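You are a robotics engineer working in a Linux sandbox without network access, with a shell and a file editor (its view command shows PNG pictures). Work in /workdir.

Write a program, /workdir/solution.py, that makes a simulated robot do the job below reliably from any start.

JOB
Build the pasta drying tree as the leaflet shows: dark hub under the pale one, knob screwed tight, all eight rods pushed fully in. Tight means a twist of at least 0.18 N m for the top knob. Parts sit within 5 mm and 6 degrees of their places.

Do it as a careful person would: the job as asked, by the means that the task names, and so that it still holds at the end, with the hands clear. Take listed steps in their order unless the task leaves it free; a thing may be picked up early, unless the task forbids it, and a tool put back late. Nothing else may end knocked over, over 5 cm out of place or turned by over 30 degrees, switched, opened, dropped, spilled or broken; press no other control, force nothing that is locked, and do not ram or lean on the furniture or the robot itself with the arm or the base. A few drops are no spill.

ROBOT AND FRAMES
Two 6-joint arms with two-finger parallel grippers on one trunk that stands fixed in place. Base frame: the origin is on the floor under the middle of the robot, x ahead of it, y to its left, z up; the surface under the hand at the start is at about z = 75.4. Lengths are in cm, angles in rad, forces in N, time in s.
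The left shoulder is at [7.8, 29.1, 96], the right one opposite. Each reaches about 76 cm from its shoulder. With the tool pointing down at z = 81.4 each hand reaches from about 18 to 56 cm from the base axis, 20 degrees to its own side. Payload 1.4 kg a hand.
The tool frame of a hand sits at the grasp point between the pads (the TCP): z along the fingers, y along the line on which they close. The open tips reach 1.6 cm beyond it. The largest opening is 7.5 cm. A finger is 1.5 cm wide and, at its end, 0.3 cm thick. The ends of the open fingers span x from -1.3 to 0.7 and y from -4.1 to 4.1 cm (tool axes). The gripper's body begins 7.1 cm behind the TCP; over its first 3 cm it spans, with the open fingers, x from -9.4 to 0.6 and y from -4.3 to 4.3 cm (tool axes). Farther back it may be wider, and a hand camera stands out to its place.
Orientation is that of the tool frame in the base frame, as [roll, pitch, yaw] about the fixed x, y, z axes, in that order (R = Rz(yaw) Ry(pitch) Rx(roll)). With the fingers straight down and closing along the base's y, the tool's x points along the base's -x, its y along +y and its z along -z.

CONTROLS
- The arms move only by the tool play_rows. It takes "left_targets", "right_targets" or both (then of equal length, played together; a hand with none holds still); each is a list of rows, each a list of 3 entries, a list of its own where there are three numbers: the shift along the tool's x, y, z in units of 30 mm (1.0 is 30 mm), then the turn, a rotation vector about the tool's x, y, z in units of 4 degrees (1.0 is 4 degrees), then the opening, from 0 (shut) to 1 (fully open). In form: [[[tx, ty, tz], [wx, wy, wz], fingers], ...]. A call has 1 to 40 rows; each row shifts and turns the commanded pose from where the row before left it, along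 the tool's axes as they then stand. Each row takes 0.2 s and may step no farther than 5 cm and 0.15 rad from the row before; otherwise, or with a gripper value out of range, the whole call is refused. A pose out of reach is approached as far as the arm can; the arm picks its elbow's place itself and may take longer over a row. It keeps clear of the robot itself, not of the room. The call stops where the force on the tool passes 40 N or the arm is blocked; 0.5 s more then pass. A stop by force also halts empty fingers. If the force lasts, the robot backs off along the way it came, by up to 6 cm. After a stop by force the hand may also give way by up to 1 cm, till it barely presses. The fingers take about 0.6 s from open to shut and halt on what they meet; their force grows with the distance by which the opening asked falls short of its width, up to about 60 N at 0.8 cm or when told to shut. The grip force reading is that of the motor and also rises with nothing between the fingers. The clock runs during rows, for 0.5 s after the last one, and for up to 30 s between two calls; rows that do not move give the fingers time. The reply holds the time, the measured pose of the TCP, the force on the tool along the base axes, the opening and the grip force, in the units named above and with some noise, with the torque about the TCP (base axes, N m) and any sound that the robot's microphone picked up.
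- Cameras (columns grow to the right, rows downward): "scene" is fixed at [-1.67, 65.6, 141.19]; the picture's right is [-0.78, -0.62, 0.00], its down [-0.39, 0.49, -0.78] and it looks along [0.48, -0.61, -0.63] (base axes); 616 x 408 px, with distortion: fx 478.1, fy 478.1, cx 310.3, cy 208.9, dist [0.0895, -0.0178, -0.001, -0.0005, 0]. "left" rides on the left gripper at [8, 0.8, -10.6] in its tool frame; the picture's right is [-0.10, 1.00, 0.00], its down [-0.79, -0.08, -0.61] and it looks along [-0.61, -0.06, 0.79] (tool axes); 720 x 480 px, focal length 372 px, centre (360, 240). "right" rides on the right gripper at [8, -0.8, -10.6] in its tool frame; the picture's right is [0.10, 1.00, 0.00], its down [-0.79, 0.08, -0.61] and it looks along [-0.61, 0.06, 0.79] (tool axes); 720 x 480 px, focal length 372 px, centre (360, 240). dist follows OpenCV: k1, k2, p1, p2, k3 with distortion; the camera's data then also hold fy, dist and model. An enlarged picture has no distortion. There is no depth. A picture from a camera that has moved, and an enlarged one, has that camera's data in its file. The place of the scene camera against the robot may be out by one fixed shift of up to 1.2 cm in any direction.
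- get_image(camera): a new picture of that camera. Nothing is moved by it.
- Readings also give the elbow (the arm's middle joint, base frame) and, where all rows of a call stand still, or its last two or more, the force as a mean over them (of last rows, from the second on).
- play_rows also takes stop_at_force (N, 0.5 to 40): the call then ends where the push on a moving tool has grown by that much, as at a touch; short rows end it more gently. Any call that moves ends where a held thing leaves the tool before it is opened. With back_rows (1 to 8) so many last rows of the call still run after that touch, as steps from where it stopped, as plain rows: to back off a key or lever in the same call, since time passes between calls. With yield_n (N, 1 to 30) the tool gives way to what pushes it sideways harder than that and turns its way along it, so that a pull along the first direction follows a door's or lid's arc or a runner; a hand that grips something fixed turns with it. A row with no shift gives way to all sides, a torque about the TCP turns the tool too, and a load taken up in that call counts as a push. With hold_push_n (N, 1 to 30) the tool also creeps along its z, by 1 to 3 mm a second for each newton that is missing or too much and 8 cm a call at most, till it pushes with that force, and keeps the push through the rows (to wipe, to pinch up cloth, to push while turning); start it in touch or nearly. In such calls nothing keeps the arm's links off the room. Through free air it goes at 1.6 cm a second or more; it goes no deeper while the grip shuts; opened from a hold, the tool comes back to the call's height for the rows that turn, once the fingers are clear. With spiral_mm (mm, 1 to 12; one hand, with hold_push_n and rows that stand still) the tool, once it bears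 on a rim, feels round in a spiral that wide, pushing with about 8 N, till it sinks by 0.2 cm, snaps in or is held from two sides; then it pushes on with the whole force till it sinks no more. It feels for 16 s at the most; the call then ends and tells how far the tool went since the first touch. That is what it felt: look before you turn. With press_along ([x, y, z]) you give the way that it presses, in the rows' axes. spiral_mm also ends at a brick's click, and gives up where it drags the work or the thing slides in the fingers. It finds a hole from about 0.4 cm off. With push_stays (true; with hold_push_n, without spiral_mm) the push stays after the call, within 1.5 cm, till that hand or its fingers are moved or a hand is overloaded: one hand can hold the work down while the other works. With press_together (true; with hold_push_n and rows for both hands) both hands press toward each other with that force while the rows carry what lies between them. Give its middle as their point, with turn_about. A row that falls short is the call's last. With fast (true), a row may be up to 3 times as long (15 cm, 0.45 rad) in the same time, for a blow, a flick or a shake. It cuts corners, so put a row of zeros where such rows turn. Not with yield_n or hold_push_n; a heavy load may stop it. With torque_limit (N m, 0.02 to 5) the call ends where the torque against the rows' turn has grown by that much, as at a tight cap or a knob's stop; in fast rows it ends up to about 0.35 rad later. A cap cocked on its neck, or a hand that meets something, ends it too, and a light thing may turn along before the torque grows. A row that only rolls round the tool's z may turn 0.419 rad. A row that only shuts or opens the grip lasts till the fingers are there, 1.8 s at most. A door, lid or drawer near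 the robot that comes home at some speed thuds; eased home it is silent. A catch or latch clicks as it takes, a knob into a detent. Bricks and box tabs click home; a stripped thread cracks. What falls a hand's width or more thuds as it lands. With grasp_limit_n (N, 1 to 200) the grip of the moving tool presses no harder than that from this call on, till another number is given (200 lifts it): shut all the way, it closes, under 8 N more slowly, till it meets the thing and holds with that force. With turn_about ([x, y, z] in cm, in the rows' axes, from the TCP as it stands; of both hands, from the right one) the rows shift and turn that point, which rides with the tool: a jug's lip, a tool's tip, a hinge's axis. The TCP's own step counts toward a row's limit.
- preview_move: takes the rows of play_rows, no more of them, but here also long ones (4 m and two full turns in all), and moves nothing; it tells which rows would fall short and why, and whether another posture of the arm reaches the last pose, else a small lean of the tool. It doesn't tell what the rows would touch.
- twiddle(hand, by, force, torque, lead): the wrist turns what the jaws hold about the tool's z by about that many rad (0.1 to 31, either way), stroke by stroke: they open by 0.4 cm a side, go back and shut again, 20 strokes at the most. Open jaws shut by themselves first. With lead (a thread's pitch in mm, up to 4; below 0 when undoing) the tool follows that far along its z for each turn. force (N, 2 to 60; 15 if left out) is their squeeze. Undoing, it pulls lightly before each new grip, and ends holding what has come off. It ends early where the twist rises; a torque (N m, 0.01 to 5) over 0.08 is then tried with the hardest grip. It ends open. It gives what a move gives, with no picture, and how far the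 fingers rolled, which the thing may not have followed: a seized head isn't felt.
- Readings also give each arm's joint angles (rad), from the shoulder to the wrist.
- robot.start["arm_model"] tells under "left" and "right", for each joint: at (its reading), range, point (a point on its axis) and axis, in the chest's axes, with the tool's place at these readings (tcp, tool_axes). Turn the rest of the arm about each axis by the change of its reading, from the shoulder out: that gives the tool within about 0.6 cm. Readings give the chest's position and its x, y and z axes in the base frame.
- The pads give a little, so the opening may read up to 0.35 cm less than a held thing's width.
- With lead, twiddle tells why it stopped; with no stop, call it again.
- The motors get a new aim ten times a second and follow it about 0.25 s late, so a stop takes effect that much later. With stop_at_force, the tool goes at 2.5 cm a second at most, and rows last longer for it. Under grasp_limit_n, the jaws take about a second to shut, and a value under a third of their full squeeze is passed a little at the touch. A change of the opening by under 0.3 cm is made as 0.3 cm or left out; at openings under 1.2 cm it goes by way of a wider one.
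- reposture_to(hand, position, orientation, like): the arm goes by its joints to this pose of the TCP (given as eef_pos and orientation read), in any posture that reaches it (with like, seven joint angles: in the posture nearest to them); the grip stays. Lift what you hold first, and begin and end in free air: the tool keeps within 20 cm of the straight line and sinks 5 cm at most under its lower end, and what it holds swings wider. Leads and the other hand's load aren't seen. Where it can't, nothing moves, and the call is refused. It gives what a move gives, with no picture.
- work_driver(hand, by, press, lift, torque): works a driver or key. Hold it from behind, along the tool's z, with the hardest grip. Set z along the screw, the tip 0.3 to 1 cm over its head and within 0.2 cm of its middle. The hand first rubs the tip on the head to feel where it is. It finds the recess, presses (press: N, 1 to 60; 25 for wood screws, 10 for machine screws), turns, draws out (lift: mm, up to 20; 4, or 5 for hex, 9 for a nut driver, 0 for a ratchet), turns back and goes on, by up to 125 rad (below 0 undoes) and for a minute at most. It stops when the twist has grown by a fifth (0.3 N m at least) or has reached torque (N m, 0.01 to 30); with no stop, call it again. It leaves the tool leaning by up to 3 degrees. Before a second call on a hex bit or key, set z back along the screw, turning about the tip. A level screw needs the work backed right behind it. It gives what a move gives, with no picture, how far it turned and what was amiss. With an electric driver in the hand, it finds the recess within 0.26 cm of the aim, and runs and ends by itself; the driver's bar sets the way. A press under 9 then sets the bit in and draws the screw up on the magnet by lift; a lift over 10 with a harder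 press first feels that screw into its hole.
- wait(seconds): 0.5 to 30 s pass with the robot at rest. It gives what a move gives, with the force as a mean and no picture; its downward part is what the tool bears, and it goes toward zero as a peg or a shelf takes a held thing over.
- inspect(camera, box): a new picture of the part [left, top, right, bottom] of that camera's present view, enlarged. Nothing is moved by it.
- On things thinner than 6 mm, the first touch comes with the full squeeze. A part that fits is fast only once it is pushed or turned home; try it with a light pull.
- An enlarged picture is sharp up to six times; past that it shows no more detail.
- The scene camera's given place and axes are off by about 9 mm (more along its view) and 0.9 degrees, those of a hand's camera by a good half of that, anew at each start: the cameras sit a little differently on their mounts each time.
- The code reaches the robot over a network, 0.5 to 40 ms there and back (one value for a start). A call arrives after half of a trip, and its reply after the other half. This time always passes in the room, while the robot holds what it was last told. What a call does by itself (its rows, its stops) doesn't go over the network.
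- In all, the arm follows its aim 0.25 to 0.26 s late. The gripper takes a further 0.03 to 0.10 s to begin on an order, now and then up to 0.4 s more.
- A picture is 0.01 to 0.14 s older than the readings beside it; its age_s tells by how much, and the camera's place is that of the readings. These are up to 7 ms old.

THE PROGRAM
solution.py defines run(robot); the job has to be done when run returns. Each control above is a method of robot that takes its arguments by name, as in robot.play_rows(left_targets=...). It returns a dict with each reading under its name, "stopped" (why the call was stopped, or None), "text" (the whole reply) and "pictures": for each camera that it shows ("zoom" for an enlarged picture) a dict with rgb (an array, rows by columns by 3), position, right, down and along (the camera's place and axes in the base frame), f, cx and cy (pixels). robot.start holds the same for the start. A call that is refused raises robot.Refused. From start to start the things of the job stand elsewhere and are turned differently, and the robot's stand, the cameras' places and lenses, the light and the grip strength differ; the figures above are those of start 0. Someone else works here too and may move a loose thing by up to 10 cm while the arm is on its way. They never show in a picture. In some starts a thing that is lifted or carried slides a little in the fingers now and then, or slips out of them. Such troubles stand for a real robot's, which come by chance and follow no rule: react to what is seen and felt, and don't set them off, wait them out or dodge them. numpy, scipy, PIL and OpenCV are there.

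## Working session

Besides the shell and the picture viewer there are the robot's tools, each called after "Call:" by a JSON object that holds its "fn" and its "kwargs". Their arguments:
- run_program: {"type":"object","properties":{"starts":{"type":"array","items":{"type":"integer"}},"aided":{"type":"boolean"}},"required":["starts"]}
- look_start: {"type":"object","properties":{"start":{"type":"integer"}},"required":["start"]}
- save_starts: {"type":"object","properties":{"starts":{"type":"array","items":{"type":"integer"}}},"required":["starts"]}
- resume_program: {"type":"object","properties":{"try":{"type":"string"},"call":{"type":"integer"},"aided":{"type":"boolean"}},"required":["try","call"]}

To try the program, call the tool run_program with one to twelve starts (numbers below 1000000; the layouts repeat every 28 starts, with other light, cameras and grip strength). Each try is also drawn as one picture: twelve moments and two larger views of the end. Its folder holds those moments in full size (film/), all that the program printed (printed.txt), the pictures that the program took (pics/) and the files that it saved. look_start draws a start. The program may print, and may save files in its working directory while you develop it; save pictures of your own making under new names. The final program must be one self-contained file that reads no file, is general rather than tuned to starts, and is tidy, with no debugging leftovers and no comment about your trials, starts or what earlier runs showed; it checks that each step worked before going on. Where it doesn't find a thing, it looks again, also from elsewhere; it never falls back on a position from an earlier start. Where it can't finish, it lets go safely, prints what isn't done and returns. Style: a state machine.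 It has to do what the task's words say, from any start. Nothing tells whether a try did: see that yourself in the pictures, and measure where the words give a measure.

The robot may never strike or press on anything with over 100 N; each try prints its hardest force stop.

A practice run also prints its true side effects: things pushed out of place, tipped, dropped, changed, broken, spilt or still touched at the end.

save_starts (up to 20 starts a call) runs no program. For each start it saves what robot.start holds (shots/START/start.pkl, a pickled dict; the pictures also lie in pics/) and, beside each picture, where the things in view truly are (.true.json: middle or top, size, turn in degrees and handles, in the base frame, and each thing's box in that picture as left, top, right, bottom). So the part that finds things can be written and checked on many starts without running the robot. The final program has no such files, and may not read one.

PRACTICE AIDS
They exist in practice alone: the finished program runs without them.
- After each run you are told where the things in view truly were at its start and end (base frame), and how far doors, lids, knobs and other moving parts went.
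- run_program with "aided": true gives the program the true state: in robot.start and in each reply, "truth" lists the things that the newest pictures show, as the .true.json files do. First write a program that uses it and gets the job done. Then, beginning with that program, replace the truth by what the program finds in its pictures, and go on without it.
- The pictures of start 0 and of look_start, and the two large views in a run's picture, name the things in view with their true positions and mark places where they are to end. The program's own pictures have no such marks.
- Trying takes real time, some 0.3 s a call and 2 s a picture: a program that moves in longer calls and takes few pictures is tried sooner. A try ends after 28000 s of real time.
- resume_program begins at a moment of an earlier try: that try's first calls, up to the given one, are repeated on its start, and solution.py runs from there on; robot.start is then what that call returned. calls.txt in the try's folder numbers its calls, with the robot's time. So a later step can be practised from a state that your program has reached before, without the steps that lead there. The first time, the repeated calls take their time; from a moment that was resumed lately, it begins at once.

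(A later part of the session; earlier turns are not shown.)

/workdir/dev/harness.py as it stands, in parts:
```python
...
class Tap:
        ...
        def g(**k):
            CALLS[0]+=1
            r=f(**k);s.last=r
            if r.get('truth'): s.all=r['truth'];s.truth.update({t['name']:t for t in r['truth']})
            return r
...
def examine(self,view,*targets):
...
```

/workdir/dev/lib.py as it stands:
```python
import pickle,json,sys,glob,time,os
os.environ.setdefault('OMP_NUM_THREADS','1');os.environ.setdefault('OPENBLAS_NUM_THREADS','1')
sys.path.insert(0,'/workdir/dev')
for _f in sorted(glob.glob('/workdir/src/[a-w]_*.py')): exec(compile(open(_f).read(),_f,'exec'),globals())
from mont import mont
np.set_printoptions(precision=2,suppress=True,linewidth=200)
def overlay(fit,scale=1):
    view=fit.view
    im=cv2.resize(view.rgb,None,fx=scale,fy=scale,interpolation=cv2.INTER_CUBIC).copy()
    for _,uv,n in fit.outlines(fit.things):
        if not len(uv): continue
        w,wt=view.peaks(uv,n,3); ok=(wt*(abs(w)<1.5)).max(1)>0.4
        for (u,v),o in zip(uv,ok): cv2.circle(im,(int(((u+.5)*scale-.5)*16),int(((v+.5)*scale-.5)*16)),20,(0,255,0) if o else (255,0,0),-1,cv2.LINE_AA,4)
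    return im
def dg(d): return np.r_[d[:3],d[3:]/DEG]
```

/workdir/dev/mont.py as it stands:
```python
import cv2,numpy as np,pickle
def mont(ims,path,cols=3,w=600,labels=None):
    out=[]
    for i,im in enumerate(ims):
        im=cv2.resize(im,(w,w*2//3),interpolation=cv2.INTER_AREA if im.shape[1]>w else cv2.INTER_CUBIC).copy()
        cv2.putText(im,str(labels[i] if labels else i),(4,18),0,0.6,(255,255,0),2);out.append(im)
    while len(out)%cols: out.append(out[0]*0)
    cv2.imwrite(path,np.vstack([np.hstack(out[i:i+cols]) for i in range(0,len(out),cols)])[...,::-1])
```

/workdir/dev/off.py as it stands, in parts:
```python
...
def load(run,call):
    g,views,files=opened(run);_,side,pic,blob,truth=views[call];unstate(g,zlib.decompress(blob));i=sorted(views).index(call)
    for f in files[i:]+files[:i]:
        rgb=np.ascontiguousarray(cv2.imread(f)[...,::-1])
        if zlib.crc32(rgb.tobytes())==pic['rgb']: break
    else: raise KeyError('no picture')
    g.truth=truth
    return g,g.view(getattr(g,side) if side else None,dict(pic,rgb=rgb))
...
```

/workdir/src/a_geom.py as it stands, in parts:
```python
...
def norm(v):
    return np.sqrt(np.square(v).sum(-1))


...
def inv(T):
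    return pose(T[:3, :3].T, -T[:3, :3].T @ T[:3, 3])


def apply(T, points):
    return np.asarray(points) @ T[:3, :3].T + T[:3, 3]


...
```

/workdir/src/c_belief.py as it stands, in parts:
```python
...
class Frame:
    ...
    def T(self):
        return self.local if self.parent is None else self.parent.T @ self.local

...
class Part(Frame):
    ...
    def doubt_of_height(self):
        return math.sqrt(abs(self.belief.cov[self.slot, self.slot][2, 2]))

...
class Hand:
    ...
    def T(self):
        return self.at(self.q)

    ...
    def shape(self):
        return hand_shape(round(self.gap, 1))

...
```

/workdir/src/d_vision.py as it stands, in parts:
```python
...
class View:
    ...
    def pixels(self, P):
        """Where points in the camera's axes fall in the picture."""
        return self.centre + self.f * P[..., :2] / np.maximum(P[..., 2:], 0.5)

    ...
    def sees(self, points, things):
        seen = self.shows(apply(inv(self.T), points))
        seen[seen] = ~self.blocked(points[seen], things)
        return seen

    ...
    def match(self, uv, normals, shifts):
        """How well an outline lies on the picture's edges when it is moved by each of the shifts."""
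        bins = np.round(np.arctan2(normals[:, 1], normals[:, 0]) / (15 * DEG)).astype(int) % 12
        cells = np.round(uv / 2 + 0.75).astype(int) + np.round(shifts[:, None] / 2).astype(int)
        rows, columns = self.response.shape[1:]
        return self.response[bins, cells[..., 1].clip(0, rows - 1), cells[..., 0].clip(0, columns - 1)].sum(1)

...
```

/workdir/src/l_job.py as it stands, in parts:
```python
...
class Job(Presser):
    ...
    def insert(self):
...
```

```bash
cd /workdir && cat dev/harness.py dev/xj.py dev/off.py dev/q.sh dev/p.sh dev/rods.py dev/m.py dev/ed.py dev/all.sh; ls runs runs/024* | head -80
```

```text
# ---- development harness (never part of the final program)
import zlib, pickle, time, os, sys, glob, traceback
np.set_printoptions(precision=2,suppress=True,linewidth=220)
def dg(d): return np.r_[d[:3],d[3:]/DEG]
LOG=[];CALLS=[0];T0=time.time()
def overlay(view,things):
    im=view.rgb.copy()
    for _,uv,n in view.outline([(t.shape,t.T) for t in things],things):
        if not len(uv): continue
        w,wt=view.peaks(uv,n,3); ok=(wt*(abs(w)<1.5)).max(1)>0.4
        for (u,v),o in zip(uv,ok): cv2.circle(im,(int(u*16),int(v*16)),20,(0,255,0) if o else (255,0,0),-1,cv2.LINE_AA,4)
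    return im
class Tap:
    def __init__(s,robot): s.robot=robot;s.start=robot.start;s.Refused=robot.Refused;s.truth={t['name']:t for t in robot.start.get('truth') or []}
    def __getattr__(s,name):
        f=getattr(s.robot,name)
        def g(**k):
            CALLS[0]+=1
            r=f(**k);s.last=r
            if r.get('truth'): s.all=r['truth'];s.truth.update({t['name']:t for t in r['truth']})
            return r
        return g
def extra(r): return ' | '.join(l for l in r['text'].split('\n') if l and not l.startswith(('left_','right_','chest','clock','left joints','right joints')))
_call=Rig.call
def call(self,control,**k):
    st=_call(self,control,**k);r=self.reply
    for a in self.arms:
        if a.side+'_targets' in k or k.get('hand')==a.side or control=='wait':
            n=len(k.get(a.side+'_targets',[]))
            print(f"  #{CALLS[0]} t{r['clock']:.1f} {a.side[0].upper()} {control[:4]} n{n} p{a.T[:3,3]} F{a.reading('ft_force')} M{a.reading('torque')} g{a.gap} {float(a.reading('gripper_force')):.0f}",{x:y for x,y in k.items() if not x.endswith('targets') and control!='reposture_to'} or '',r['stopped'] or '',extra(r))
    LOG.append(dict(call=CALLS[0],control=control,args=k,reply={x:y for x,y in r.items() if x!='pictures'},q=[a.q for a in self.arms],aimed=[a.aimed for a in self.arms],T=[a.T for a in self.arms]))
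    return st
Rig.call=call
_examine=Scout.examine
def examine(self,view,*targets):
    before={t:inv(view.T)@t.T for t in targets};Tb=inv(self.board.T)@view.frame.T;x0=self.belief.x.copy()
    out=_examine(self,view,*targets)
    f=Fit(self.belief,view,self.things);x=self.belief.x.copy();f.refine((1,));self.belief.x=x
    name=getattr(view.frame,'side','scene')
    print(f"  #{CALLS[0]} look {name} f{view.f:.0f} hand{dg(offset(Tb,inv(self.board.T)@view.frame.T))}",' '.join(f"{t.name}:{f.found[t]:.0f}/{f.sought[t]}" for t in f.sought),'|',' '.join(f"{t.name}{'' if t in out else '(NO)'}{dg(offset(before[t],inv(view.T)@t.T))}" for t in targets))
    cv2.imwrite(f'v{CALLS[0]:04d}_{name}.jpg',overlay(view,self.things)[...,::-1],[1,80])
    LOG.append(dict(call=CALLS[0],control='look',side=name,q=[a.q for a in self.arms],T=inv(self.board.T)@view.frame.T,things={t.name:inv(self.board.T)@t.T for t in self.things},sought={t.name:n for t,n in f.sought.items()}))
    return out
Scout.examine=examine
def frames_of(g): return [g.tripod,g.board,g.base,g.post,*g.hubs,g.knob,*g.rods]+g.arms
def state(g):
    frames=frames_of(g);ids={id(f):i for i,f in enumerate(frames)}
    def enc(v):
        if id(v) in ids: return ('@',ids[id(v)])
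        if isinstance(v,(list,tuple,set)): return type(v)(enc(x) for x in v)
        if isinstance(v,dict): return {enc(k):enc(x) for k,x in v.items()}
        return v
    skip=('belief','shape','rig','robot','rests','reply','surroundings','arms','hubs','rods','parts','kind')
    return pickle.dumps(dict(x=g.belief.x,cov=g.belief.cov,calls=CALLS[0],clock=g.reply['clock'],reply={k:v for k,v in g.reply.items() if k not in('pictures','truth')},
        state=[{k:enc(v) for k,v in vars(f).items() if k not in skip and not callable(v)} for f in frames+[g]]))
def unstate(g,blob):
    d=pickle.loads(blob);frames=frames_of(g);g.belief.x,g.belief.cov=d['x'],d['cov'];CALLS[0]=d['calls'];g.reply=d['reply']
    def dec(v):
        if isinstance(v,tuple) and len(v)==2 and isinstance(v[0],str) and v[0]=='@': return frames[v[1]]
        if isinstance(v,(list,tuple,set)): return type(v)(dec(x) for x in v)
        if isinstance(v,dict): return {dec(k):dec(x) for k,x in v.items()}
        return v
    for f,st in zip(frames+[g],d['state']): vars(f).update({k:dec(v) for k,v in st.items()})
    return d
def start_of(g): return {k:v for k,v in g.robot.start.items() if k!='truth'}
_view=Rig.view
def view(self,arm,picture=None,around=()):
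    v=_view(self,arm,picture,around)
    if picture is None and isinstance(self.robot,Tap):
        if not os.path.exists('start.pkl'): pickle.dump(start_of(self),open('start.pkl','wb'))
        pic=dict(next(iter(self.robot.last['pictures'].values())));pic['rgb']=zlib.crc32(np.ascontiguousarray(pic['rgb']).tobytes())
        with open('views.pkl','ab') as f: pickle.dump((CALLS[0],arm and arm.side,pic,zlib.compress(state(self),1),self.robot.last.get('truth')),f)
    return v
Rig.view=view
def snapshot(g,tag):
    """Remembers the state as of the latest call (which must be one that returns readings)."""
    g.call('wait',seconds=0.5)
    if not os.path.exists('start.pkl'): pickle.dump(start_of(g),open('start.pkl','wb'))
    open(f'snap_{tag}.pkl','wb').write(state(g));print(f'SNAP {tag} call {CALLS[0]} clock {g.reply["clock"]}')
def restore(cls,robot,run,tag):
    now=robot.start;robot.start=pickle.load(open(f'/workdir/runs/{run}/start.pkl','rb'));g=cls(robot);d=unstate(g,open(f'/workdir/runs/{run}/snap_{tag}.pkl','rb').read())
    print('restored; clock',d['clock'],now['clock']);g.call('wait',seconds=0.5);return g
def run(robot):
    try: experiment(Tap(robot))
    except Exception: traceback.print_exc(file=sys.stdout)
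    finally:
        pickle.dump(LOG,open('log.pkl','wb'));print('.'*2400);print('wall %.0f cpu %.0f calls %d'%(time.time()-T0,time.process_time(),CALLS[0]))
def truth_line(g,part=None):
    T=g.robot.__dict__.get('all')
    if not T: return ''
    keep=[t for t in T if 'board' not in t['name'] and 'leaflet' not in t['name'] and ('rod' not in t['name'] and (part is None or any(p.name in t['name'] for p in (part,part.host or part,g.base))) or 'rod' in t['name'] and t['centre'][2]>80 and (part is None or part.known and norm(np.array(t['centre'])-part.T[:3,3])<6))]
    return ' T:'+' '.join(f"{t['name'].split()[-1 if 'hub' not in t['name'] else 0][:4]}{t['centre']}y{t['yaw']:.0f}t{t['tilt']}".replace(' ','') for t in keep)
def wrap(cls,name,after):
    f=getattr(cls,name)
    def g(self,*a,**k):
        r=f(self,*a,**k);print('>',name,after(self,r,*a));return r
    setattr(cls,name,g)
wrap(Job,'approach',lambda g,r,arm,p,h:f"{r} doubt {norm(p.doubt()):.3f} err{dg(offset(p.home,p.T))}{truth_line(g,p)}")
wrap(Job,'feed',lambda g,r,arm,p,*a:f"err{dg(offset(p.home,p.T))}{truth_line(g,p)}")
wrap(Job,'squeeze',lambda g,r,arm,p,s:f"left {r:.2f}{truth_line(g,p)}")
wrap(Job,'seen_in_seat',lambda g,r,p:f"{p.name} {r} "+(f"h {p.height:.2f}+-{p.doubt_of_height():.2f}" if r else '')+truth_line(g,p))
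wrap(Job,'stroke',lambda g,r,arm,grips:f"{r} n{len(grips)} turns {g.turns:.2f}{truth_line(g,g.knob)}")
wrap(Job,'take',lambda g,r,arm,p,grip:f"{p.name} {arm.side} z{arm.T[:3,2]}")
wrap(Job,'spot',lambda g,r,v,p,*a:f"{p.name} {r} "+(f"{apply(p.T,p.kind.middle)} z{p.T[:3,2]}" if r else ''))
def logged(state):
    f=getattr(Job,state.name.lower())
    def g(self):
        if state.name not in('CHOOSE','VERIFY'):
            if not os.path.exists('start.pkl'): pickle.dump(start_of(self),open('start.pkl','wb'))
            open(f'snap_{CALLS[0]}.pkl','wb').write(globals()['state'](self));open(f'snap_{CALLS[0]}.txt','w').write(state.name)
            print(f"== {state.name} {self.part and self.part.name} call {CALLS[0]} t{self.reply['clock']:.0f} wall {time.time()-T0:.0f}"+(truth_line(self) if state.name in('RECOVER','FINISH','SURVEY') else ''))
        try: return f(self)
        except Trouble as e: print('!! TROUBLE',state.name,e);raise
        except Exception: print('!! ERROR');traceback.print_exc(file=sys.stdout);raise
    setattr(Job,state.name.lower(),g)
for s_ in State:
    if s_ is not State.DONE: logged(s_)
def experiment(robot):
    if robot.start['clock']<1: return Job(robot).run()
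    run,call,*stop=open('/workdir/dev/resume.txt').read().split();g=restore(Job,robot,run,call)
    if stop:
        c=Job.choose
        Job.choose=lambda s:State.DONE if sum(p.fitted for p in s.parts)>=int(stop[0]) else c(s)
    g.steps=0;g.run(State[open(f'/workdir/runs/{run}/snap_{call}.txt').read()])
"""Offline access to the state and picture at each view of a run: g,view=load(run,call)."""
from lib import *
exec(open('/workdir/dev/harness.py').read().split('def run(robot)')[0].replace('Scout.examine=examine','').replace('Rig.call=call',''))
class Still:
    class Refused(Exception): pass
@functools.lru_cache(None)
def opened(run):
    d=glob.glob(f'/workdir/runs/{run}*')[0];views={}
    with open(d+'/views.pkl','rb') as f:
        while True:
            try: v=pickle.load(f);views[v[0]]=v
            except EOFError: break
    r=Still();r.start=pickle.load(open(d+'/start.pkl','rb'));cls=[c for c in globals().values() if isinstance(c,type) and issubclass(c,Rig)]
    g=max(cls,key=lambda c:len(c.__mro__))(r)
    files=[f for f in sorted(glob.glob(d+'/pics/*.png'),key=lambda f:int(os.path.basename(f).split('_')[0])) if not os.path.basename(f).startswith('000_')]
    return g,views,files
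def load(run,call):
    g,views,files=opened(run);_,side,pic,blob,truth=views[call];unstate(g,zlib.decompress(blob));i=sorted(views).index(call)
    for f in files[i:]+files[:i]:
        rgb=np.ascontiguousarray(cv2.imread(f)[...,::-1])
        if zlib.crc32(rgb.tobytes())==pic['rgb']: break
    else: raise KeyError('no picture')
    g.truth=truth
    return g,g.view(getattr(g,side) if side else None,dict(pic,rgb=rgb))
def show(ims,cols=2,w=720,labels=None): mont(ims,'/tmp/a.jpg',cols=cols,w=w,labels=labels or [str(i) for i in range(len(ims))])
def snap(run,tag):
    g,_,_=opened(run);unstate(g,open(glob.glob(f'/workdir/runs/{run}*')[0]+f'/snap_{tag}.pkl','rb').read());return g
#!/bin/bash
# q.sh RUN [pattern] [width]
for d in /workdir/runs/$1*; do echo "### $(basename $d)"; awk '/^  #[0-9]+/{n=substr($1,2)+0} /^(==|!!|>|not in|the tree)/{print n": "$0}' $d/printed.txt | grep -E "${2:-!!}" | sed 's/\[ */[/g; s/ *\]/]/g; s/  */ /g' | cut -c1-${3:-150}; done
#!/bin/bash
# p.sh RUN from-call to-call [width]
f=$(ls -d /workdir/runs/$1* | head -1)/printed.txt
awk -v a=${2:-0} -v b=${3:-99999} '/^  #[0-9]+/{n=substr($1,2)+0} n>=a&&n<=b' $f | grep -v '^\.\.\.\.' | sed 's/ board:[0-9/]*//; s/ play n/ n/; s/\[ */[/g; s/ *\]/]/g; s/  */ /g' | if [ -z "$RODS" ]; then sed 's/ rod [0-9]:[0-9/]*//g'; else cat; fi | cut -c1-${4:-200}
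"""rods.py RUN: believed against true depth and aim of the rods"""
import sys,glob,re,numpy as np
for d in sorted(glob.glob(f'/workdir/runs/{sys.argv[1]}*')):
    print('###',d[14:]);n=0;line='';rod=None
    for l in open(d+'/printed.txt'):
        m=re.match(r'  #(\d+)',l)
        if m: n=int(m[1])
        m=re.match(r'== \w+ (.*?) call',l)
        if m: rod=m[1]
        if not(rod and 'rod' in rod and l.startswith(('> app','> feed','> sq','> seen'))): continue
        T={k:(np.array(eval(v)),int(y),int(t)) for k,v,y,t in re.findall(r'(\w+)(\[[-\d.,]+\])y(-?\d+)t(\d+)',l.split('T:')[-1])}
        hub=T.get('dark') or T.get('pale');true=''
        if hub and 'rod' in T:
            v=T['rod'][0]-hub[0];a=np.radians(T['rod'][1]);u=np.array([np.cos(a),np.sin(a),0]);u*=np.sign(u@v);w=np.array([-u[1],u[0],0])
            true=f"<{u@v-9:.2f}"+(f" {w@v:.1f} {v[2]:.1f}" if 'app' in l[:6] else '')+'>'
        if l.startswith('> app'): line+=f" a{'' if 'True' in l else '!'}{l.split()[4][1:4]}{true}"
        if l.startswith('> feed'): line+=f" f{l.split('err[')[1].split()[2]}{true}"
        if l.startswith('> sq'): line+=f" sq{l.split()[3]}{true}"
        if l.startswith('> seen'): print(n,rod,line,'seen',l.split('T:')[0].split()[-1],true);line=''
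    if line: print(n,rod,line)
import sys,glob,cv2
sys.path.insert(0,'/workdir/dev')
from mont import mont
# m.py run first last [cols] [w]: montage of overlays
run=glob.glob(f'/workdir/runs/{sys.argv[1]}*')[0];a,b=int(sys.argv[2]),int(sys.argv[3])
fs=[f for f in sorted(glob.glob(run+'/v*.jpg')) if a<=int(f.split('/')[-1][1:5])<=b]
mont([cv2.imread(f)[...,::-1] for f in fs],'/tmp/a.jpg',cols=int(sys.argv[4]) if len(sys.argv)>4 else 4,w=int(sys.argv[5]) if len(sys.argv)>5 else 480,labels=[f.split('/')[-1][1:7] for f in fs])
def sub(f,a,b):
    f=f if '/' in f else __import__('glob').glob(f'/workdir/src/{f}_*.py')[0]
    s=open(f).read();assert a in s,(f,a);open(f,'w').write(s.replace(a,b,1))
def between(f,a,b,new):
    """replaces from the start of a up to (not including) b"""
    f=f if '/' in f else __import__('glob').glob(f'/workdir/src/{f}_*.py')[0]
    s=open(f).read();i=s.index(a);j=s.index(b,i+1) if b else len(s);open(f,'w').write(s[:i]+new+s[j:])
#!/bin/bash
# all.sh "[layouts A]" "[layouts B]" seed
cd /workdir/dev; (timeout 575 python3 sim.py "$1" $3 > /tmp/s1.txt 2>&1 &  timeout 575 python3 sim.py "$2" $3 > /tmp/s2.txt 2>&1; wait)
cut -c1-${W:-220} /tmp/s1.txt /tmp/s2.txt | grep -E 'LAY|TROUBLE|SELF-[1-9]|LIMIT|NO|UNSEEN|Error|\[[0-9]{2}s|d0.[12][0-9]!? (push|seat)'
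runs:
002_start1
004_start0
005_start16
006_start18
007_start18
007_start19
007_start22
008_start1
008_start18
009_start18
010_start0
010_start18
011_start0
011_start18
012_start0
012_start18
012_start24
013_start18
013_start24
014_start0
014_start18
014_start24
015_start0
015_start18
015_start24
015_start26
016_start0
016_start18
016_start2
016_start24
016_start26
017_start18
018_start18
019_start18
020_start18
021_start0
021_start18
022_start18
023_start24
024_start28
024_start30
024_start39
024_start43
024_start46
024_start52
024_start54
024_start55

runs/024_start28:
calls.txt
film
film.png
log.pkl
pics
printed.txt
snap_0.pkl
snap_0.txt
snap_10.pkl
snap_10.txt
snap_106.pkl
snap_106.txt
snap_109.pkl
snap_109.txt
snap_116.pkl
snap_116.txt
snap_125.pkl
snap_125.txt
snap_138.pkl
snap_138.txt
snap_16.pkl
snap_16.txt
snap_203.pkl
snap_203.txt
snap_210.pkl
snap_210.txt
snap_26.pkl
snap_26.txt
snap_327.pkl
snap_327.txt
```

```bash
cd /workdir && cat dev/sim.py; ls dev
```

```text
"""Offline dry run of the state machine: ideal arms, perfect pictures. sim.py LAYOUTS [seed] [first rod only...]"""
from lib import *
import traceback
true_mount=lambda side,p:camera_mount(side)
def desc(T):
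    z=T[:3,2];az=math.atan2(z[1],z[0])/DEG;t=math.acos(-z[2])/DEG;r=rotvec(aim(az,t).T@T[:3,:3])[2]/DEG
    return f"az{az:.0f}t{t:.0f}r{r:.0f}"
class Bot:
    class Refused(Exception): pass
    def preview_move(s,**k): return dict(text='')
    def get_image(s,camera): return s.start
    def inspect(s,camera,box):
        p=dict(s.start['pictures'][camera]);p.pop('dist',None);k=p['rgb'].shape[1]/(box[2]-box[0])
        p.update(f=p['f']*k,cx=(p['cx']-box[0])*k,cy=(p['cy']-box[1])*k);return dict(pictures=dict(zoom=p))
View.peaks=lambda s,uv,n,reach:(np.zeros((len(uv),1)),np.full((len(uv),1),.85))
VERB=os.environ.get('V')
class Dry(Job):
    def __init__(s,n,seed,yaw=0):
        b=Bot();b.start=pickle.load(open(f'/workdir/shots/{n}/start.pkl','rb'));s.TR={t['name']:t for f in glob.glob(f'/workdir/shots/{n}/pics/*.true.json') for t in json.load(open(f))['things']}
        super().__init__(b);s.reply=dict(s.reply);s.clock=0;s.pics=0;s.n=n;s.loaded=False;s.yaw=yaw;s.line='';s.worst=9
        r=np.random.default_rng(seed*100+n)
        if seed:
            for a in s.arms: s.belief.x[a.joints.start:a.joints.start+6]=r.normal(size=6)*np.array([1,1.7,2,2,2,3])*DEG
        s.TR.setdefault('marble base',dict(centre={24:(58,3,0),16:(53,8,0),27:(53,8,0)}.get(n)));bx,by,_=s.TR['marble base']['centre'];s.true_board=shift(bx-1,by,76.6);k=s.TR.get('top knob',dict(centre=[bx+5,by-14,78.2],tilt=0));t=k['tilt']
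        R=np.eye(3) if t<5 else rx(t*DEG) if t<60 else ry(90*DEG)
        s.places={s.base:pose(rz(yaw*DEG),(1,0,0)),s.post:STAND,s.hubs[0]:shift(10,23,1.4),s.hubs[1]:shift(10,32.5,1.4),s.knob:inv(s.true_board)@pose(R,k['centre']),**dict(zip(s.rods,NOTCHES))}
        s.solid=Room([(s.board.shape,s.true_board),(s.surroundings,s.true_board)]+[(p.shape,s.true_board@T) for p,T in s.places.items()])
    def call(s,control,**k): s.clock+=.5
    def play(s,commands,**o):
        n=max(map(len,commands.values()));s.clock+=.5+.2*n
        for i in range(n):
            for a,Q in commands.items():
                d=offset(fk(a.side,a.aimed),fk(a.side,Q[i]));assert norm(d[:3])<=5 and norm(d[3:])<=.15,('row',d)
                a.aimed=Q[i]
                if leeway(Q[i])<-.03: s.say(f'LIMIT{leeway(Q[i]):.2f}')
                if not s.board.known: s.worst=min(s.worst,s.solid.clearance(a.balls(Q[i])))
            c=space_between(*[read_balls(a.side,a.aimed) for a in s.arms])
            if c<-.9: s.say(f'SELF{c:.1f}')
        for a,Q in commands.items():
            if not s.loaded: a.bias*=0;a.turn_to(2*Q[-1]-a.command(Q[-1]))
            a.gap=a.opening*OPENING or (s.knob if a.held is None and s.arm or s.part is s.knob else s.part).kind.width-.1
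            s.reply[a.side+'_torque']=[0,0,.4*(s.turns>6)]
    def say(s,t):
        if not s.line.endswith(t): s.line+=' '+t
    def find_board(s,views):
        s.board.put(None,s.true_board,(2.5,2.5,.4),(.05,.05,3));s.say(f'clear{s.worst:.1f}')
        for p,T in s.places.items(): p.put(s.board,T,.05,.5*p.kind.turns)
        for v in views: s.examine(v)
        return True
    def spot(s,view,part,*a,**k):
        s.set_down(part,part.local);ok=s.examine(view,part)
        if not ok and a: s.say('UNSEEN '+part.name)
        return True
    def view(s,*a,**k): s.pics+=1;return super().view(*a,**k)
    def examine(s,view,*targets):
        f=Fit(s.belief,view,s.things);f.refine((1,));f.undo();f.commit()
        if VERB: print('     look',getattr(view.frame,'side','scene'),f'{view.f:.0f}',{t.name:n for t,n in f.sought.items() if t in targets})
        return [t for t in targets if f.sought.get(t,0)>=10]
    def feed(s,arm,part,newtons,step,until=-.2):
        h=.7 if part.kind is ROD else KNOB_RISE*(part is s.knob);arm.slide(s.tool_for(part,h));s.clock+=part.depth/step*1.2+4
    def squeeze(s,arm,rod,socket):
        arm.slide(s.tool_for(rod,0));s.loaded=True;s.say(f'push {arm.side[0]} {desc(arm.T)} z{apply(inv(rod.local),(0,0,0))[2]:.0f} hold {desc(s.other(arm).T)}')
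        s.failures+=1;super().squeeze(arm,rod,socket);s.failures-=1;s.loaded=False;return 0
    def approach(s,arm,part,tol):
        ok=super().approach(arm,part,tol);s.say(f'd{norm(part.doubt()):.2f}'+('' if ok else '!'));return ok
    def take(s,arm,part,grip): super().take(arm,part,grip);s.say(f'take {arm.side[0]} {desc(arm.T)}')
    def lay_down(s,arm,stop): super().lay_down(arm,stop);s.say(f'LAY{stop.T[:2,3]}')
    def stroke(s,arm,grips):
        if s.turns==0: s.say(f'screw {arm.side[0]} {len(grips)} {desc(arm.T)}')
        return super().stroke(arm,grips)
    def seen_in_seat(s,part):
        p=s.pics;ok=super().seen_in_seat(part);s.say(f'seat{s.pics-p}'+(f' {part.doubt_of_height():.2f}' if ok else 'NO'));return ok
    def go_on(s,stop=None):
        state=State.SURVEY;t0=t1=time.process_time();bad=0
        while state is not State.DONE and state is not State.FINISH and bad<8:
            if stop and stop(s,state): return state
            try:
                was=state;state=getattr(s,state.name.lower())()
                if was is State.VERIFY and state is State.CHOOSE:
                    d=s.part.home[:3,2];out(f' {s.part.name[:6]:6s}'+(f'{math.atan2(d[1],d[0])/DEG:5.0f}' if s.part.kind is ROD else '')+s.line+f' [{time.process_time()-t1:.0f}s]');s.line='';t1=time.process_time()
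            except Trouble as e: s.say(f'TROUBLE({state.name}: {e})');s.failures+=1;s.retries+=1;bad+=1;state=State.RECOVER
        out(f'LAYOUT {s.n} {s.TR["marble base"]["centre"][:2]} {state.name} {s.line} troubles {bad} clock {s.clock:.0f} pics {s.pics} cpu {time.process_time()-t0:.0f}')
import builtins
out=functools.partial(builtins.print,flush=True)
import lib;lib.print=lambda *a:None;lib.true_mount=true_mount
if __name__=='__main__':
    for n in eval(sys.argv[1]):
        try: Dry(n,int(sys.argv[2]),float(os.environ.get('YAW',0))).go_on()
        except Exception: traceback.print_exc()
all.sh
devlib.py
dry.py
e1.py
e2.py
e3.py
ed.py
explib.py
f0.py
grip.py
harness.py
ideal.py
kin.py
lib.py
m.py
mont.py
off.py
p.sh
q.sh
rods.py
sim.py
stiff.py
t1.py
t10.py
t11.py
t12.py
t13.py
t14.py
t15.py
t16.py
t2.py
t20.py
t21.py
t3.py
t4.py
t5.py
t6.py
t7.py
t8.py
t9.py
vis.py
w0.py
w1.py
w2.py
x1.py
x2.py
x3.py
x4.py
x5.py
x6.py
x7.py
x8.py
xj.py
xk.py
xlib.py
xr.py
```

```bash
cd /workdir && python3 dev/rods.py 024_start39 | cut -c1-160; python3 - <<'E'
import sys,glob,cv2
sys.path.insert(0,'/workdir/dev')
from mont import mont
fs=[]
for r,c in (('39',465),('39',672),('39',727),('39',989),('46',469),('54',616)):
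    fs+=glob.glob(f'/workdir/runs/024_start{r}/v{c:04d}_*.jpg')
print(fs)
mont([cv2.imread(f)[...,::-1] for f in fs],'/tmp/a.jpg',cols=3,w=640,labels=[f[-20:] for f in fs])
E
```

```text
### 024_start39
414 rod 5  a!.16<2.30 0.2 0.0> a.09<2.50 0.1 -0.1> f0.93<1.50> sq-0.07<0.10> seen 0.19+-0.10 <0.10>
465 rod 6  a.07<2.30 -0.0 0.1> f0.89<1.50> sq0.02<0.10> seen 0.73+-0.06 <0.10>
512 rod 6  f0.33<0.00> sq0.92<0.00> seen 0.49+-0.06 <0.00>
567 rod 6  f0.07<0.00> sq0.68<0.00> seen 0.05+-0.06 <0.10>
621 rod 1  a.05<2.40 -0.0 0.0> f0.96<1.50> sq-0.11<0.10> seen 0.08+-0.06 <0.00>
672 rod 2  a.04<2.30 -0.1 0.0> f0.9<1.50> sq-0.29<0.10> seen 0.83+-0.06 <0.00>
727 rod 2  f0.47<0.00> sq0.60<0.00> seen 1.16+-0.06 <0.00>
783 rod 2  f0.63<0.10> sq0.75<0.00> seen 0.10+-0.05 <0.10>
833 rod 3  a.09<4.65 0.1 0.1> f0.36<2.74> sq-2.40<0.12> seen 0.46+-0.12 <0.05>
882 rod 3  f0.09<0.05> sq0.40<0.05> seen 0.55+-0.11 <0.05>
937 rod 3  f0.14<0.12> sq0.34<0.12> seen 0.16+-0.11 <-0.02>
989 rod 7  a.04<2.24 0.1 0.0> f0.44<0.33> sq0.21<0.12> seen False 
999 rod 7  seen False 
['/workdir/runs/024_start39/v0465_right.jpg', '/workdir/runs/024_start39/v0672_right.jpg', '/workdir/runs/024_start39/v0727_right.jpg', '/workdir/runs/024_start39/v0989_right.jpg', '/workdir/runs/024_start46/v0469_left.jpg', '/workdir/runs/024_start54/v0616_right.jpg']
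```

View /tmp/a.jpg

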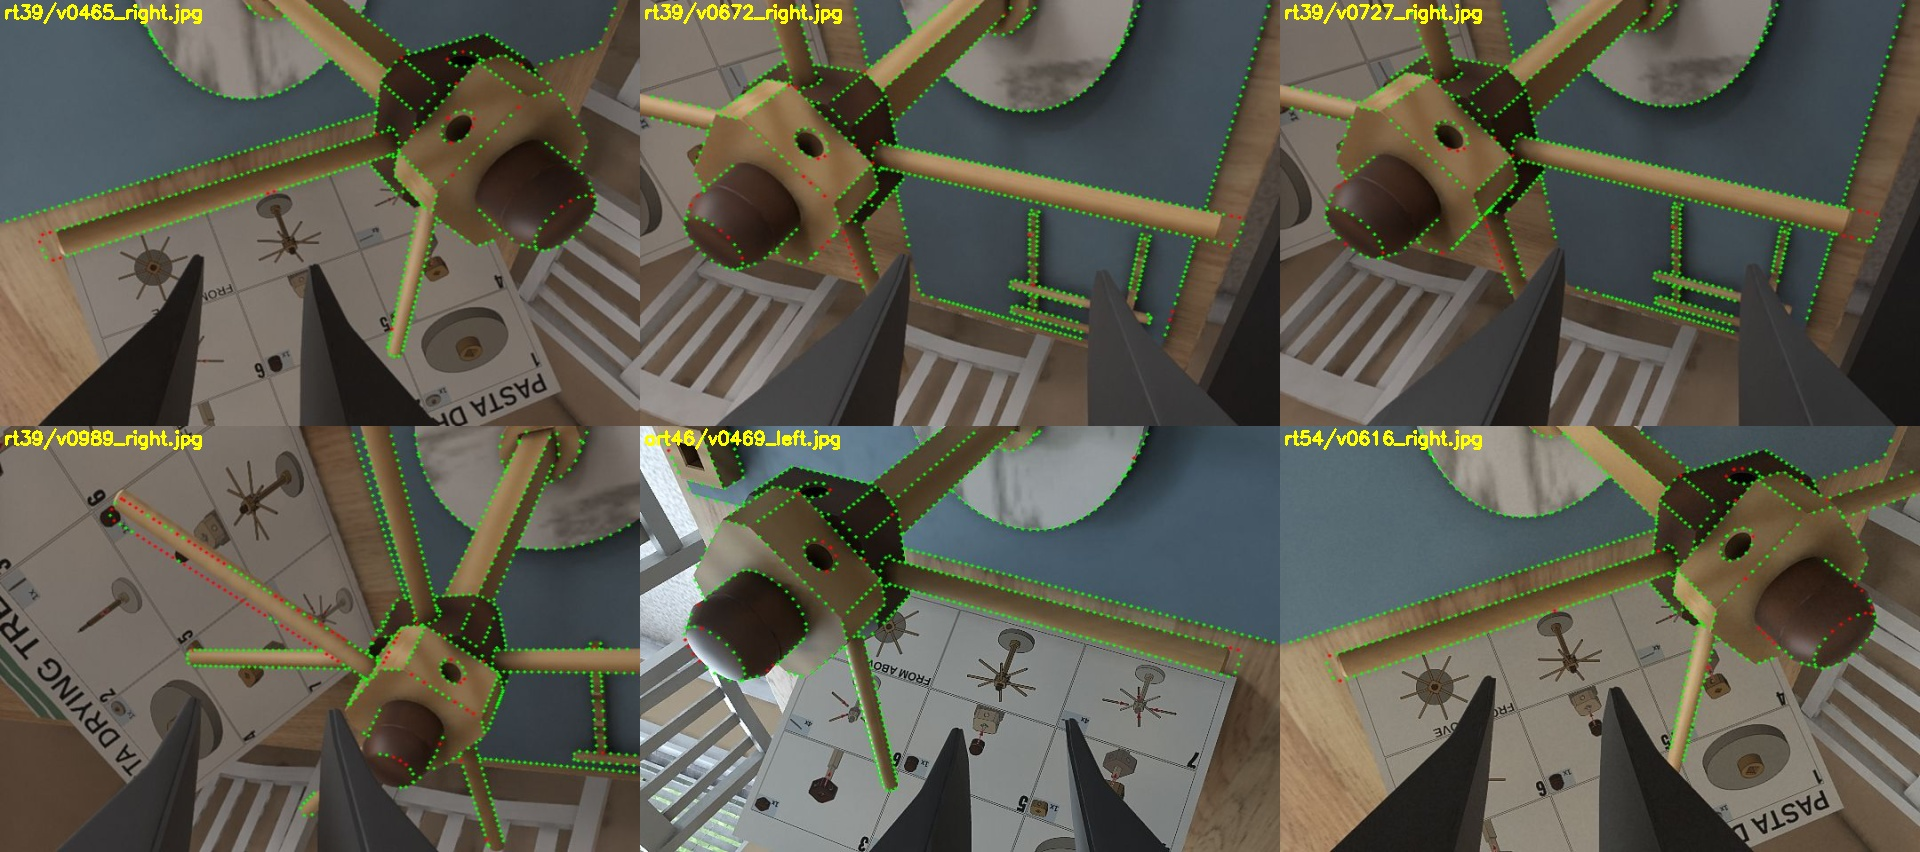

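```bash
cd /workdir/dev && cat > t22.py <<'E'
"""collects strips along target rods from run 024"""
from off import *
import re
out=[]
for run in sys.argv[1:]:
    d=glob.glob(f'/workdir/runs/{run}*')[0];st=''
    for l in open(d+'/printed.txt'):
        if l.startswith('=='): st=l.split()[1]
        m=re.match(r'  #(\d+) look (\w+) f(\d+).*\|.*rod (\d)',l)
        if not m: continue
        call=int(m[1]);g,v=load(run,call);rod=g.rods[int(m[4])-1]
        if not rod.known: continue
        z0=rod.T.copy();sd=rod.doubt_of_height()
        ok=g.examine(v,rod.host,rod) if rod.begun else g.examine(v,rod)
        eye=apply(inv(rod.T),v.T[:3,3]);a=math.atan2(eye[1],eye[0])+np.linspace(-1,1,9);s=np.arange(-14,14,.05)
        P=apply(rod.T,np.stack(np.broadcast_arrays(.5*np.cos(a)[:,None],.5*np.sin(a)[:,None],s),-1))
        seen=v.sees(P.reshape(-1,3),[t for t in g.things if t is not rod]).reshape(P.shape[:2])
        uv=v.pixels(apply(inv(v.T),P)).astype(np.float32)
        out.append(dict(run=run,call=call,state=st,side=m[2],rod=rod.name,where='seat' if rod.begun else 'hand' if rod.parent in g.arms else 'lies',own=rod.parent is v.frame,ok=rod in ok,seen=seen,rgb=cv2.remap(v.rgb,uv,None,cv2.INTER_LINEAR),tone=cv2.remap(v.tone,uv,None,cv2.INTER_LINEAR),px=norm(np.diff(uv[4],axis=0)),grain=v.grain,sd=sd,h=rod.height if rod.host else 0))
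    pickle.dump(out,open(f'/tmp/strips_{sys.argv[1]}.pkl','wb'));print(run,len(out),flush=True)
E
(timeout 570 python3 t22.py 024_start39 024_start43 024_start28 > /tmp/s1.txt 2>&1 & timeout 570 python3 t22.py 024_start46 024_start54 024_start30 > /tmp/s2.txt 2>&1; wait); tail -5 /tmp/s1.txt /tmp/s2.txt
```

```text
tail: option used in invalid context -- 5
```

```bash
cd /workdir/dev && cat /tmp/s1.txt /tmp/s2.txt | cut -c1-200 | tail -n 12; cat > t23.py <<'E'
import pickle,glob,sys,cv2,numpy as np
S=[s for f in sorted(glob.glob('/tmp/strips_*.pkl')) for s in pickle.load(open(f,'rb'))]
def sheet(S,marks=None):
    rows=[]
    for i,s in enumerate(S):
        im=np.repeat(s['rgb'],2,0).copy();bar=np.zeros((4,560,3),np.uint8);bar[:,s['seen'].mean(0)>.7]=(0,160,0);bar[:,[119,120,439,440]]=255
        if marks: 
            for m in marks[i]: bar[:,np.clip([m-1,m,m+1],0,559)]=(255,0,0)
        lab=np.zeros((22,80,3),np.uint8);cv2.putText(lab,f"{s['run'][-2:]}/{s['call']}{s['where'][0]}{'o' if s['own'] else ''}",(0,14),0,.4,(255,255,0))
        rows.append(np.hstack([lab,np.vstack([im,bar])]))
    n=-(-len(rows)//3);rows+=[0*rows[0]]*(3*n-len(rows))
    cv2.imwrite('/tmp/a.png',np.hstack([np.vstack(rows[k*n:k*n+n]) for k in range(3)])[...,::-1])
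if __name__=='__main__':
    print(len(S));sheet([s for s in S if s['run'][-2:] in sys.argv[1:]][:135])
E
python3 t23.py 43 28 39
```

```text
024_start39 70
024_start43 96
024_start28 124
024_start46 66
024_start54 140
024_start30 161
285
```

View /tmp/a.png

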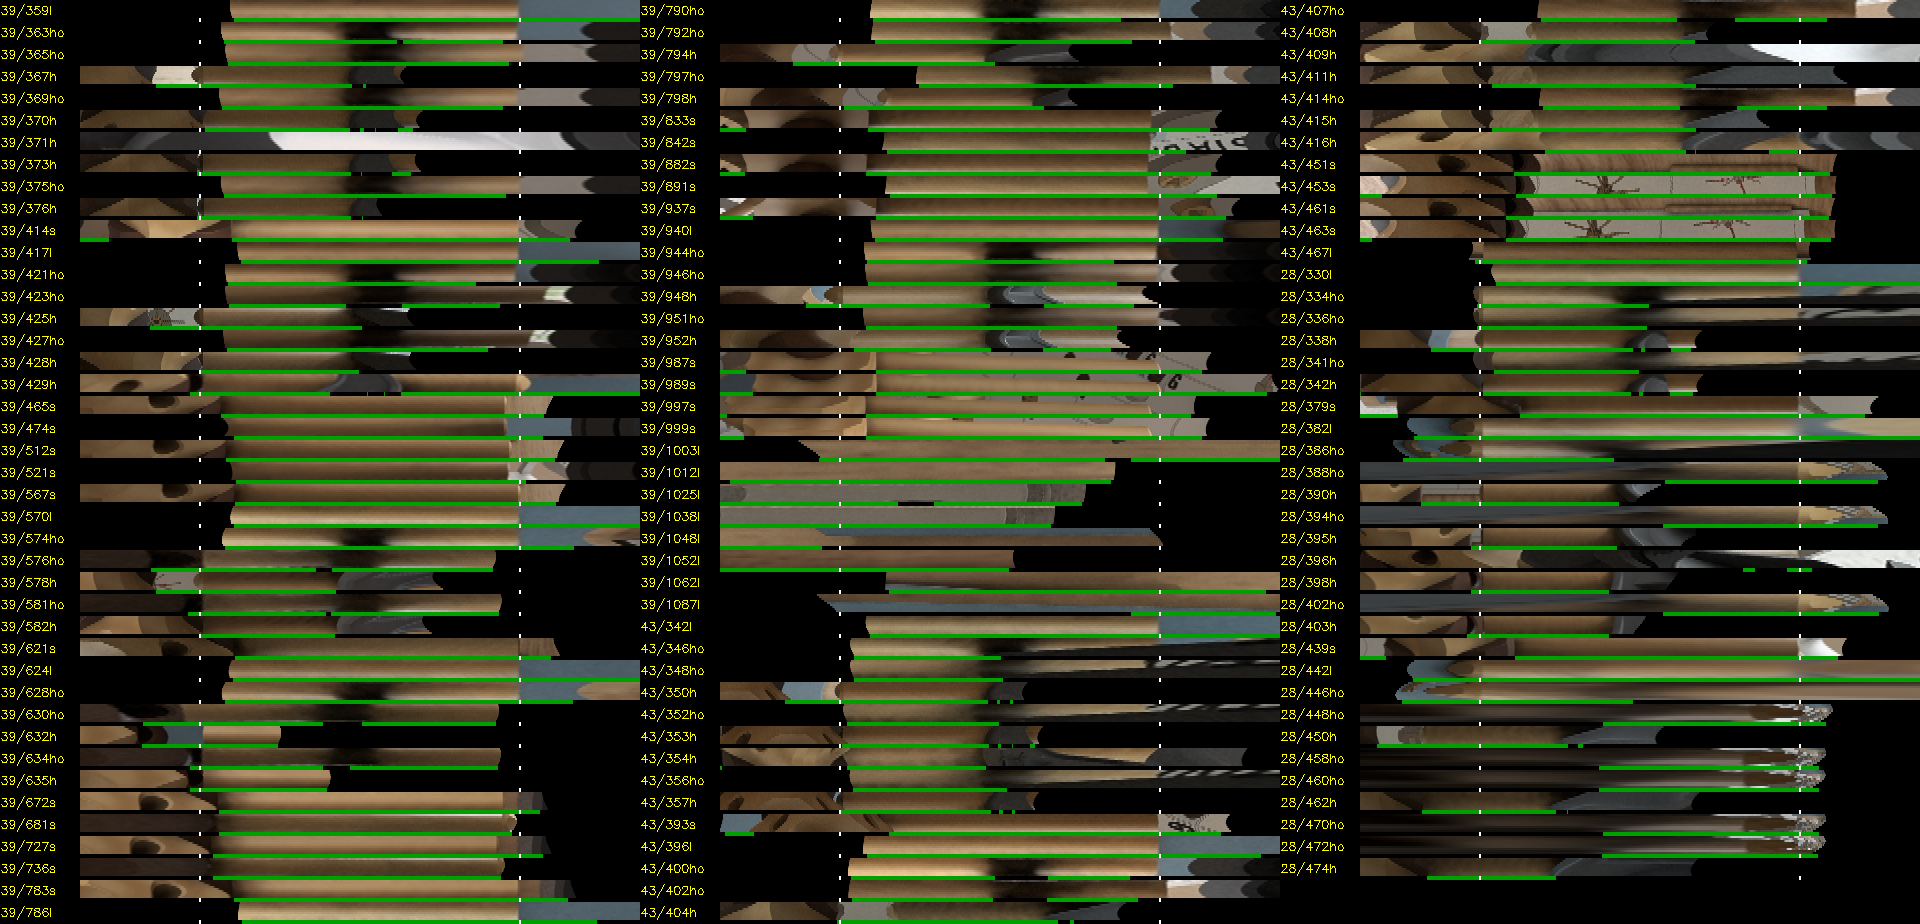

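```bash
cd /workdir/dev && cat > t24.py <<'E'
from t23 import *
from scipy.ndimage import median_filter,minimum_filter1d,maximum_filter1d,gaussian_filter1d
def ends(s):
    tone=s['tone'][1:-1].astype(np.float32);seen=s['seen'][1:-1].all(0)
    d=gaussian_filter1d(tone,1.3,axis=1,order=1)*3.3
    d=d-median_filter(d,(1,15,1))
    G=np.sqrt((d**2).sum(2)).mean(0)
    vis=minimum_filter1d(seen,9)
    if vis.sum()<20: return None,0,G
    floor=0.02+3*np.median(G[vis])
    q=(G==maximum_filter1d(G,7))*vis*G**2/(G**2+floor**2)
    sh=np.arange(-80,81);lo,hi=122+sh,437+sh
    c=np.r_[0,np.cumsum(q**2)]
    score=q[lo]+q[hi]-.35*(1*vis[lo]+vis[hi])-(c[hi-4]-c[lo+5])
    score=score-.3*np.minimum(np.abs(sh)/20,1)
    k=score.argmax();rival=score[np.abs(sh-sh[k])>5].max()
    return (sh[k] if max(q[lo[k]],q[hi[k]])>.4 and score[k]>rival+.15 else None),score[k]-rival,G
if __name__=='__main__':
    T=[s for s in S if s['run'][-2:] in sys.argv[1:] and s['ok']][:135];R=[ends(s) for s in T]
    sheet(T,[[] if r[0] is None else [122+r[0],437+r[0]] for r in R])
    print(' '.join(f"{s['run'][-2:]}/{s['call']}:{s['h']+r[0]/20 if r[0] is not None else 99:.2f}({r[1]:.1f})" for s,r in zip(T,R) if s['where']=='seat'))
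    print(len(T),sum(r[0] is None for r in R))
E
python3 t24.py 43 28 39 30
```

```text
39/414:0.24(1.0) 39/465:0.08(1.0) 39/474:0.08(0.9) 39/512:0.04(1.1) 39/521:0.01(0.9) 39/567:0.05(1.1) 39/621:0.23(0.9) 39/672:0.08(0.9) 39/681:0.08(0.4) 39/727:0.11(0.7) 39/736:99.00(0.1) 39/783:0.10(1.1) 39/833:0.16(1.0) 39/842:0.06(0.8) 39/882:0.10(1.1) 39/891:0.08(0.8) 39/937:0.21(1.0) 43/393:0.13(1.0) 28/379:-0.00(1.0) 28/439:0.13(1.0) 30/472:0.27(1.0) 30/481:99.00(0.4) 30/519:0.32(1.0) 30/528:-0.56(0.9) 30/566:0.02(1.0)
125 44
```

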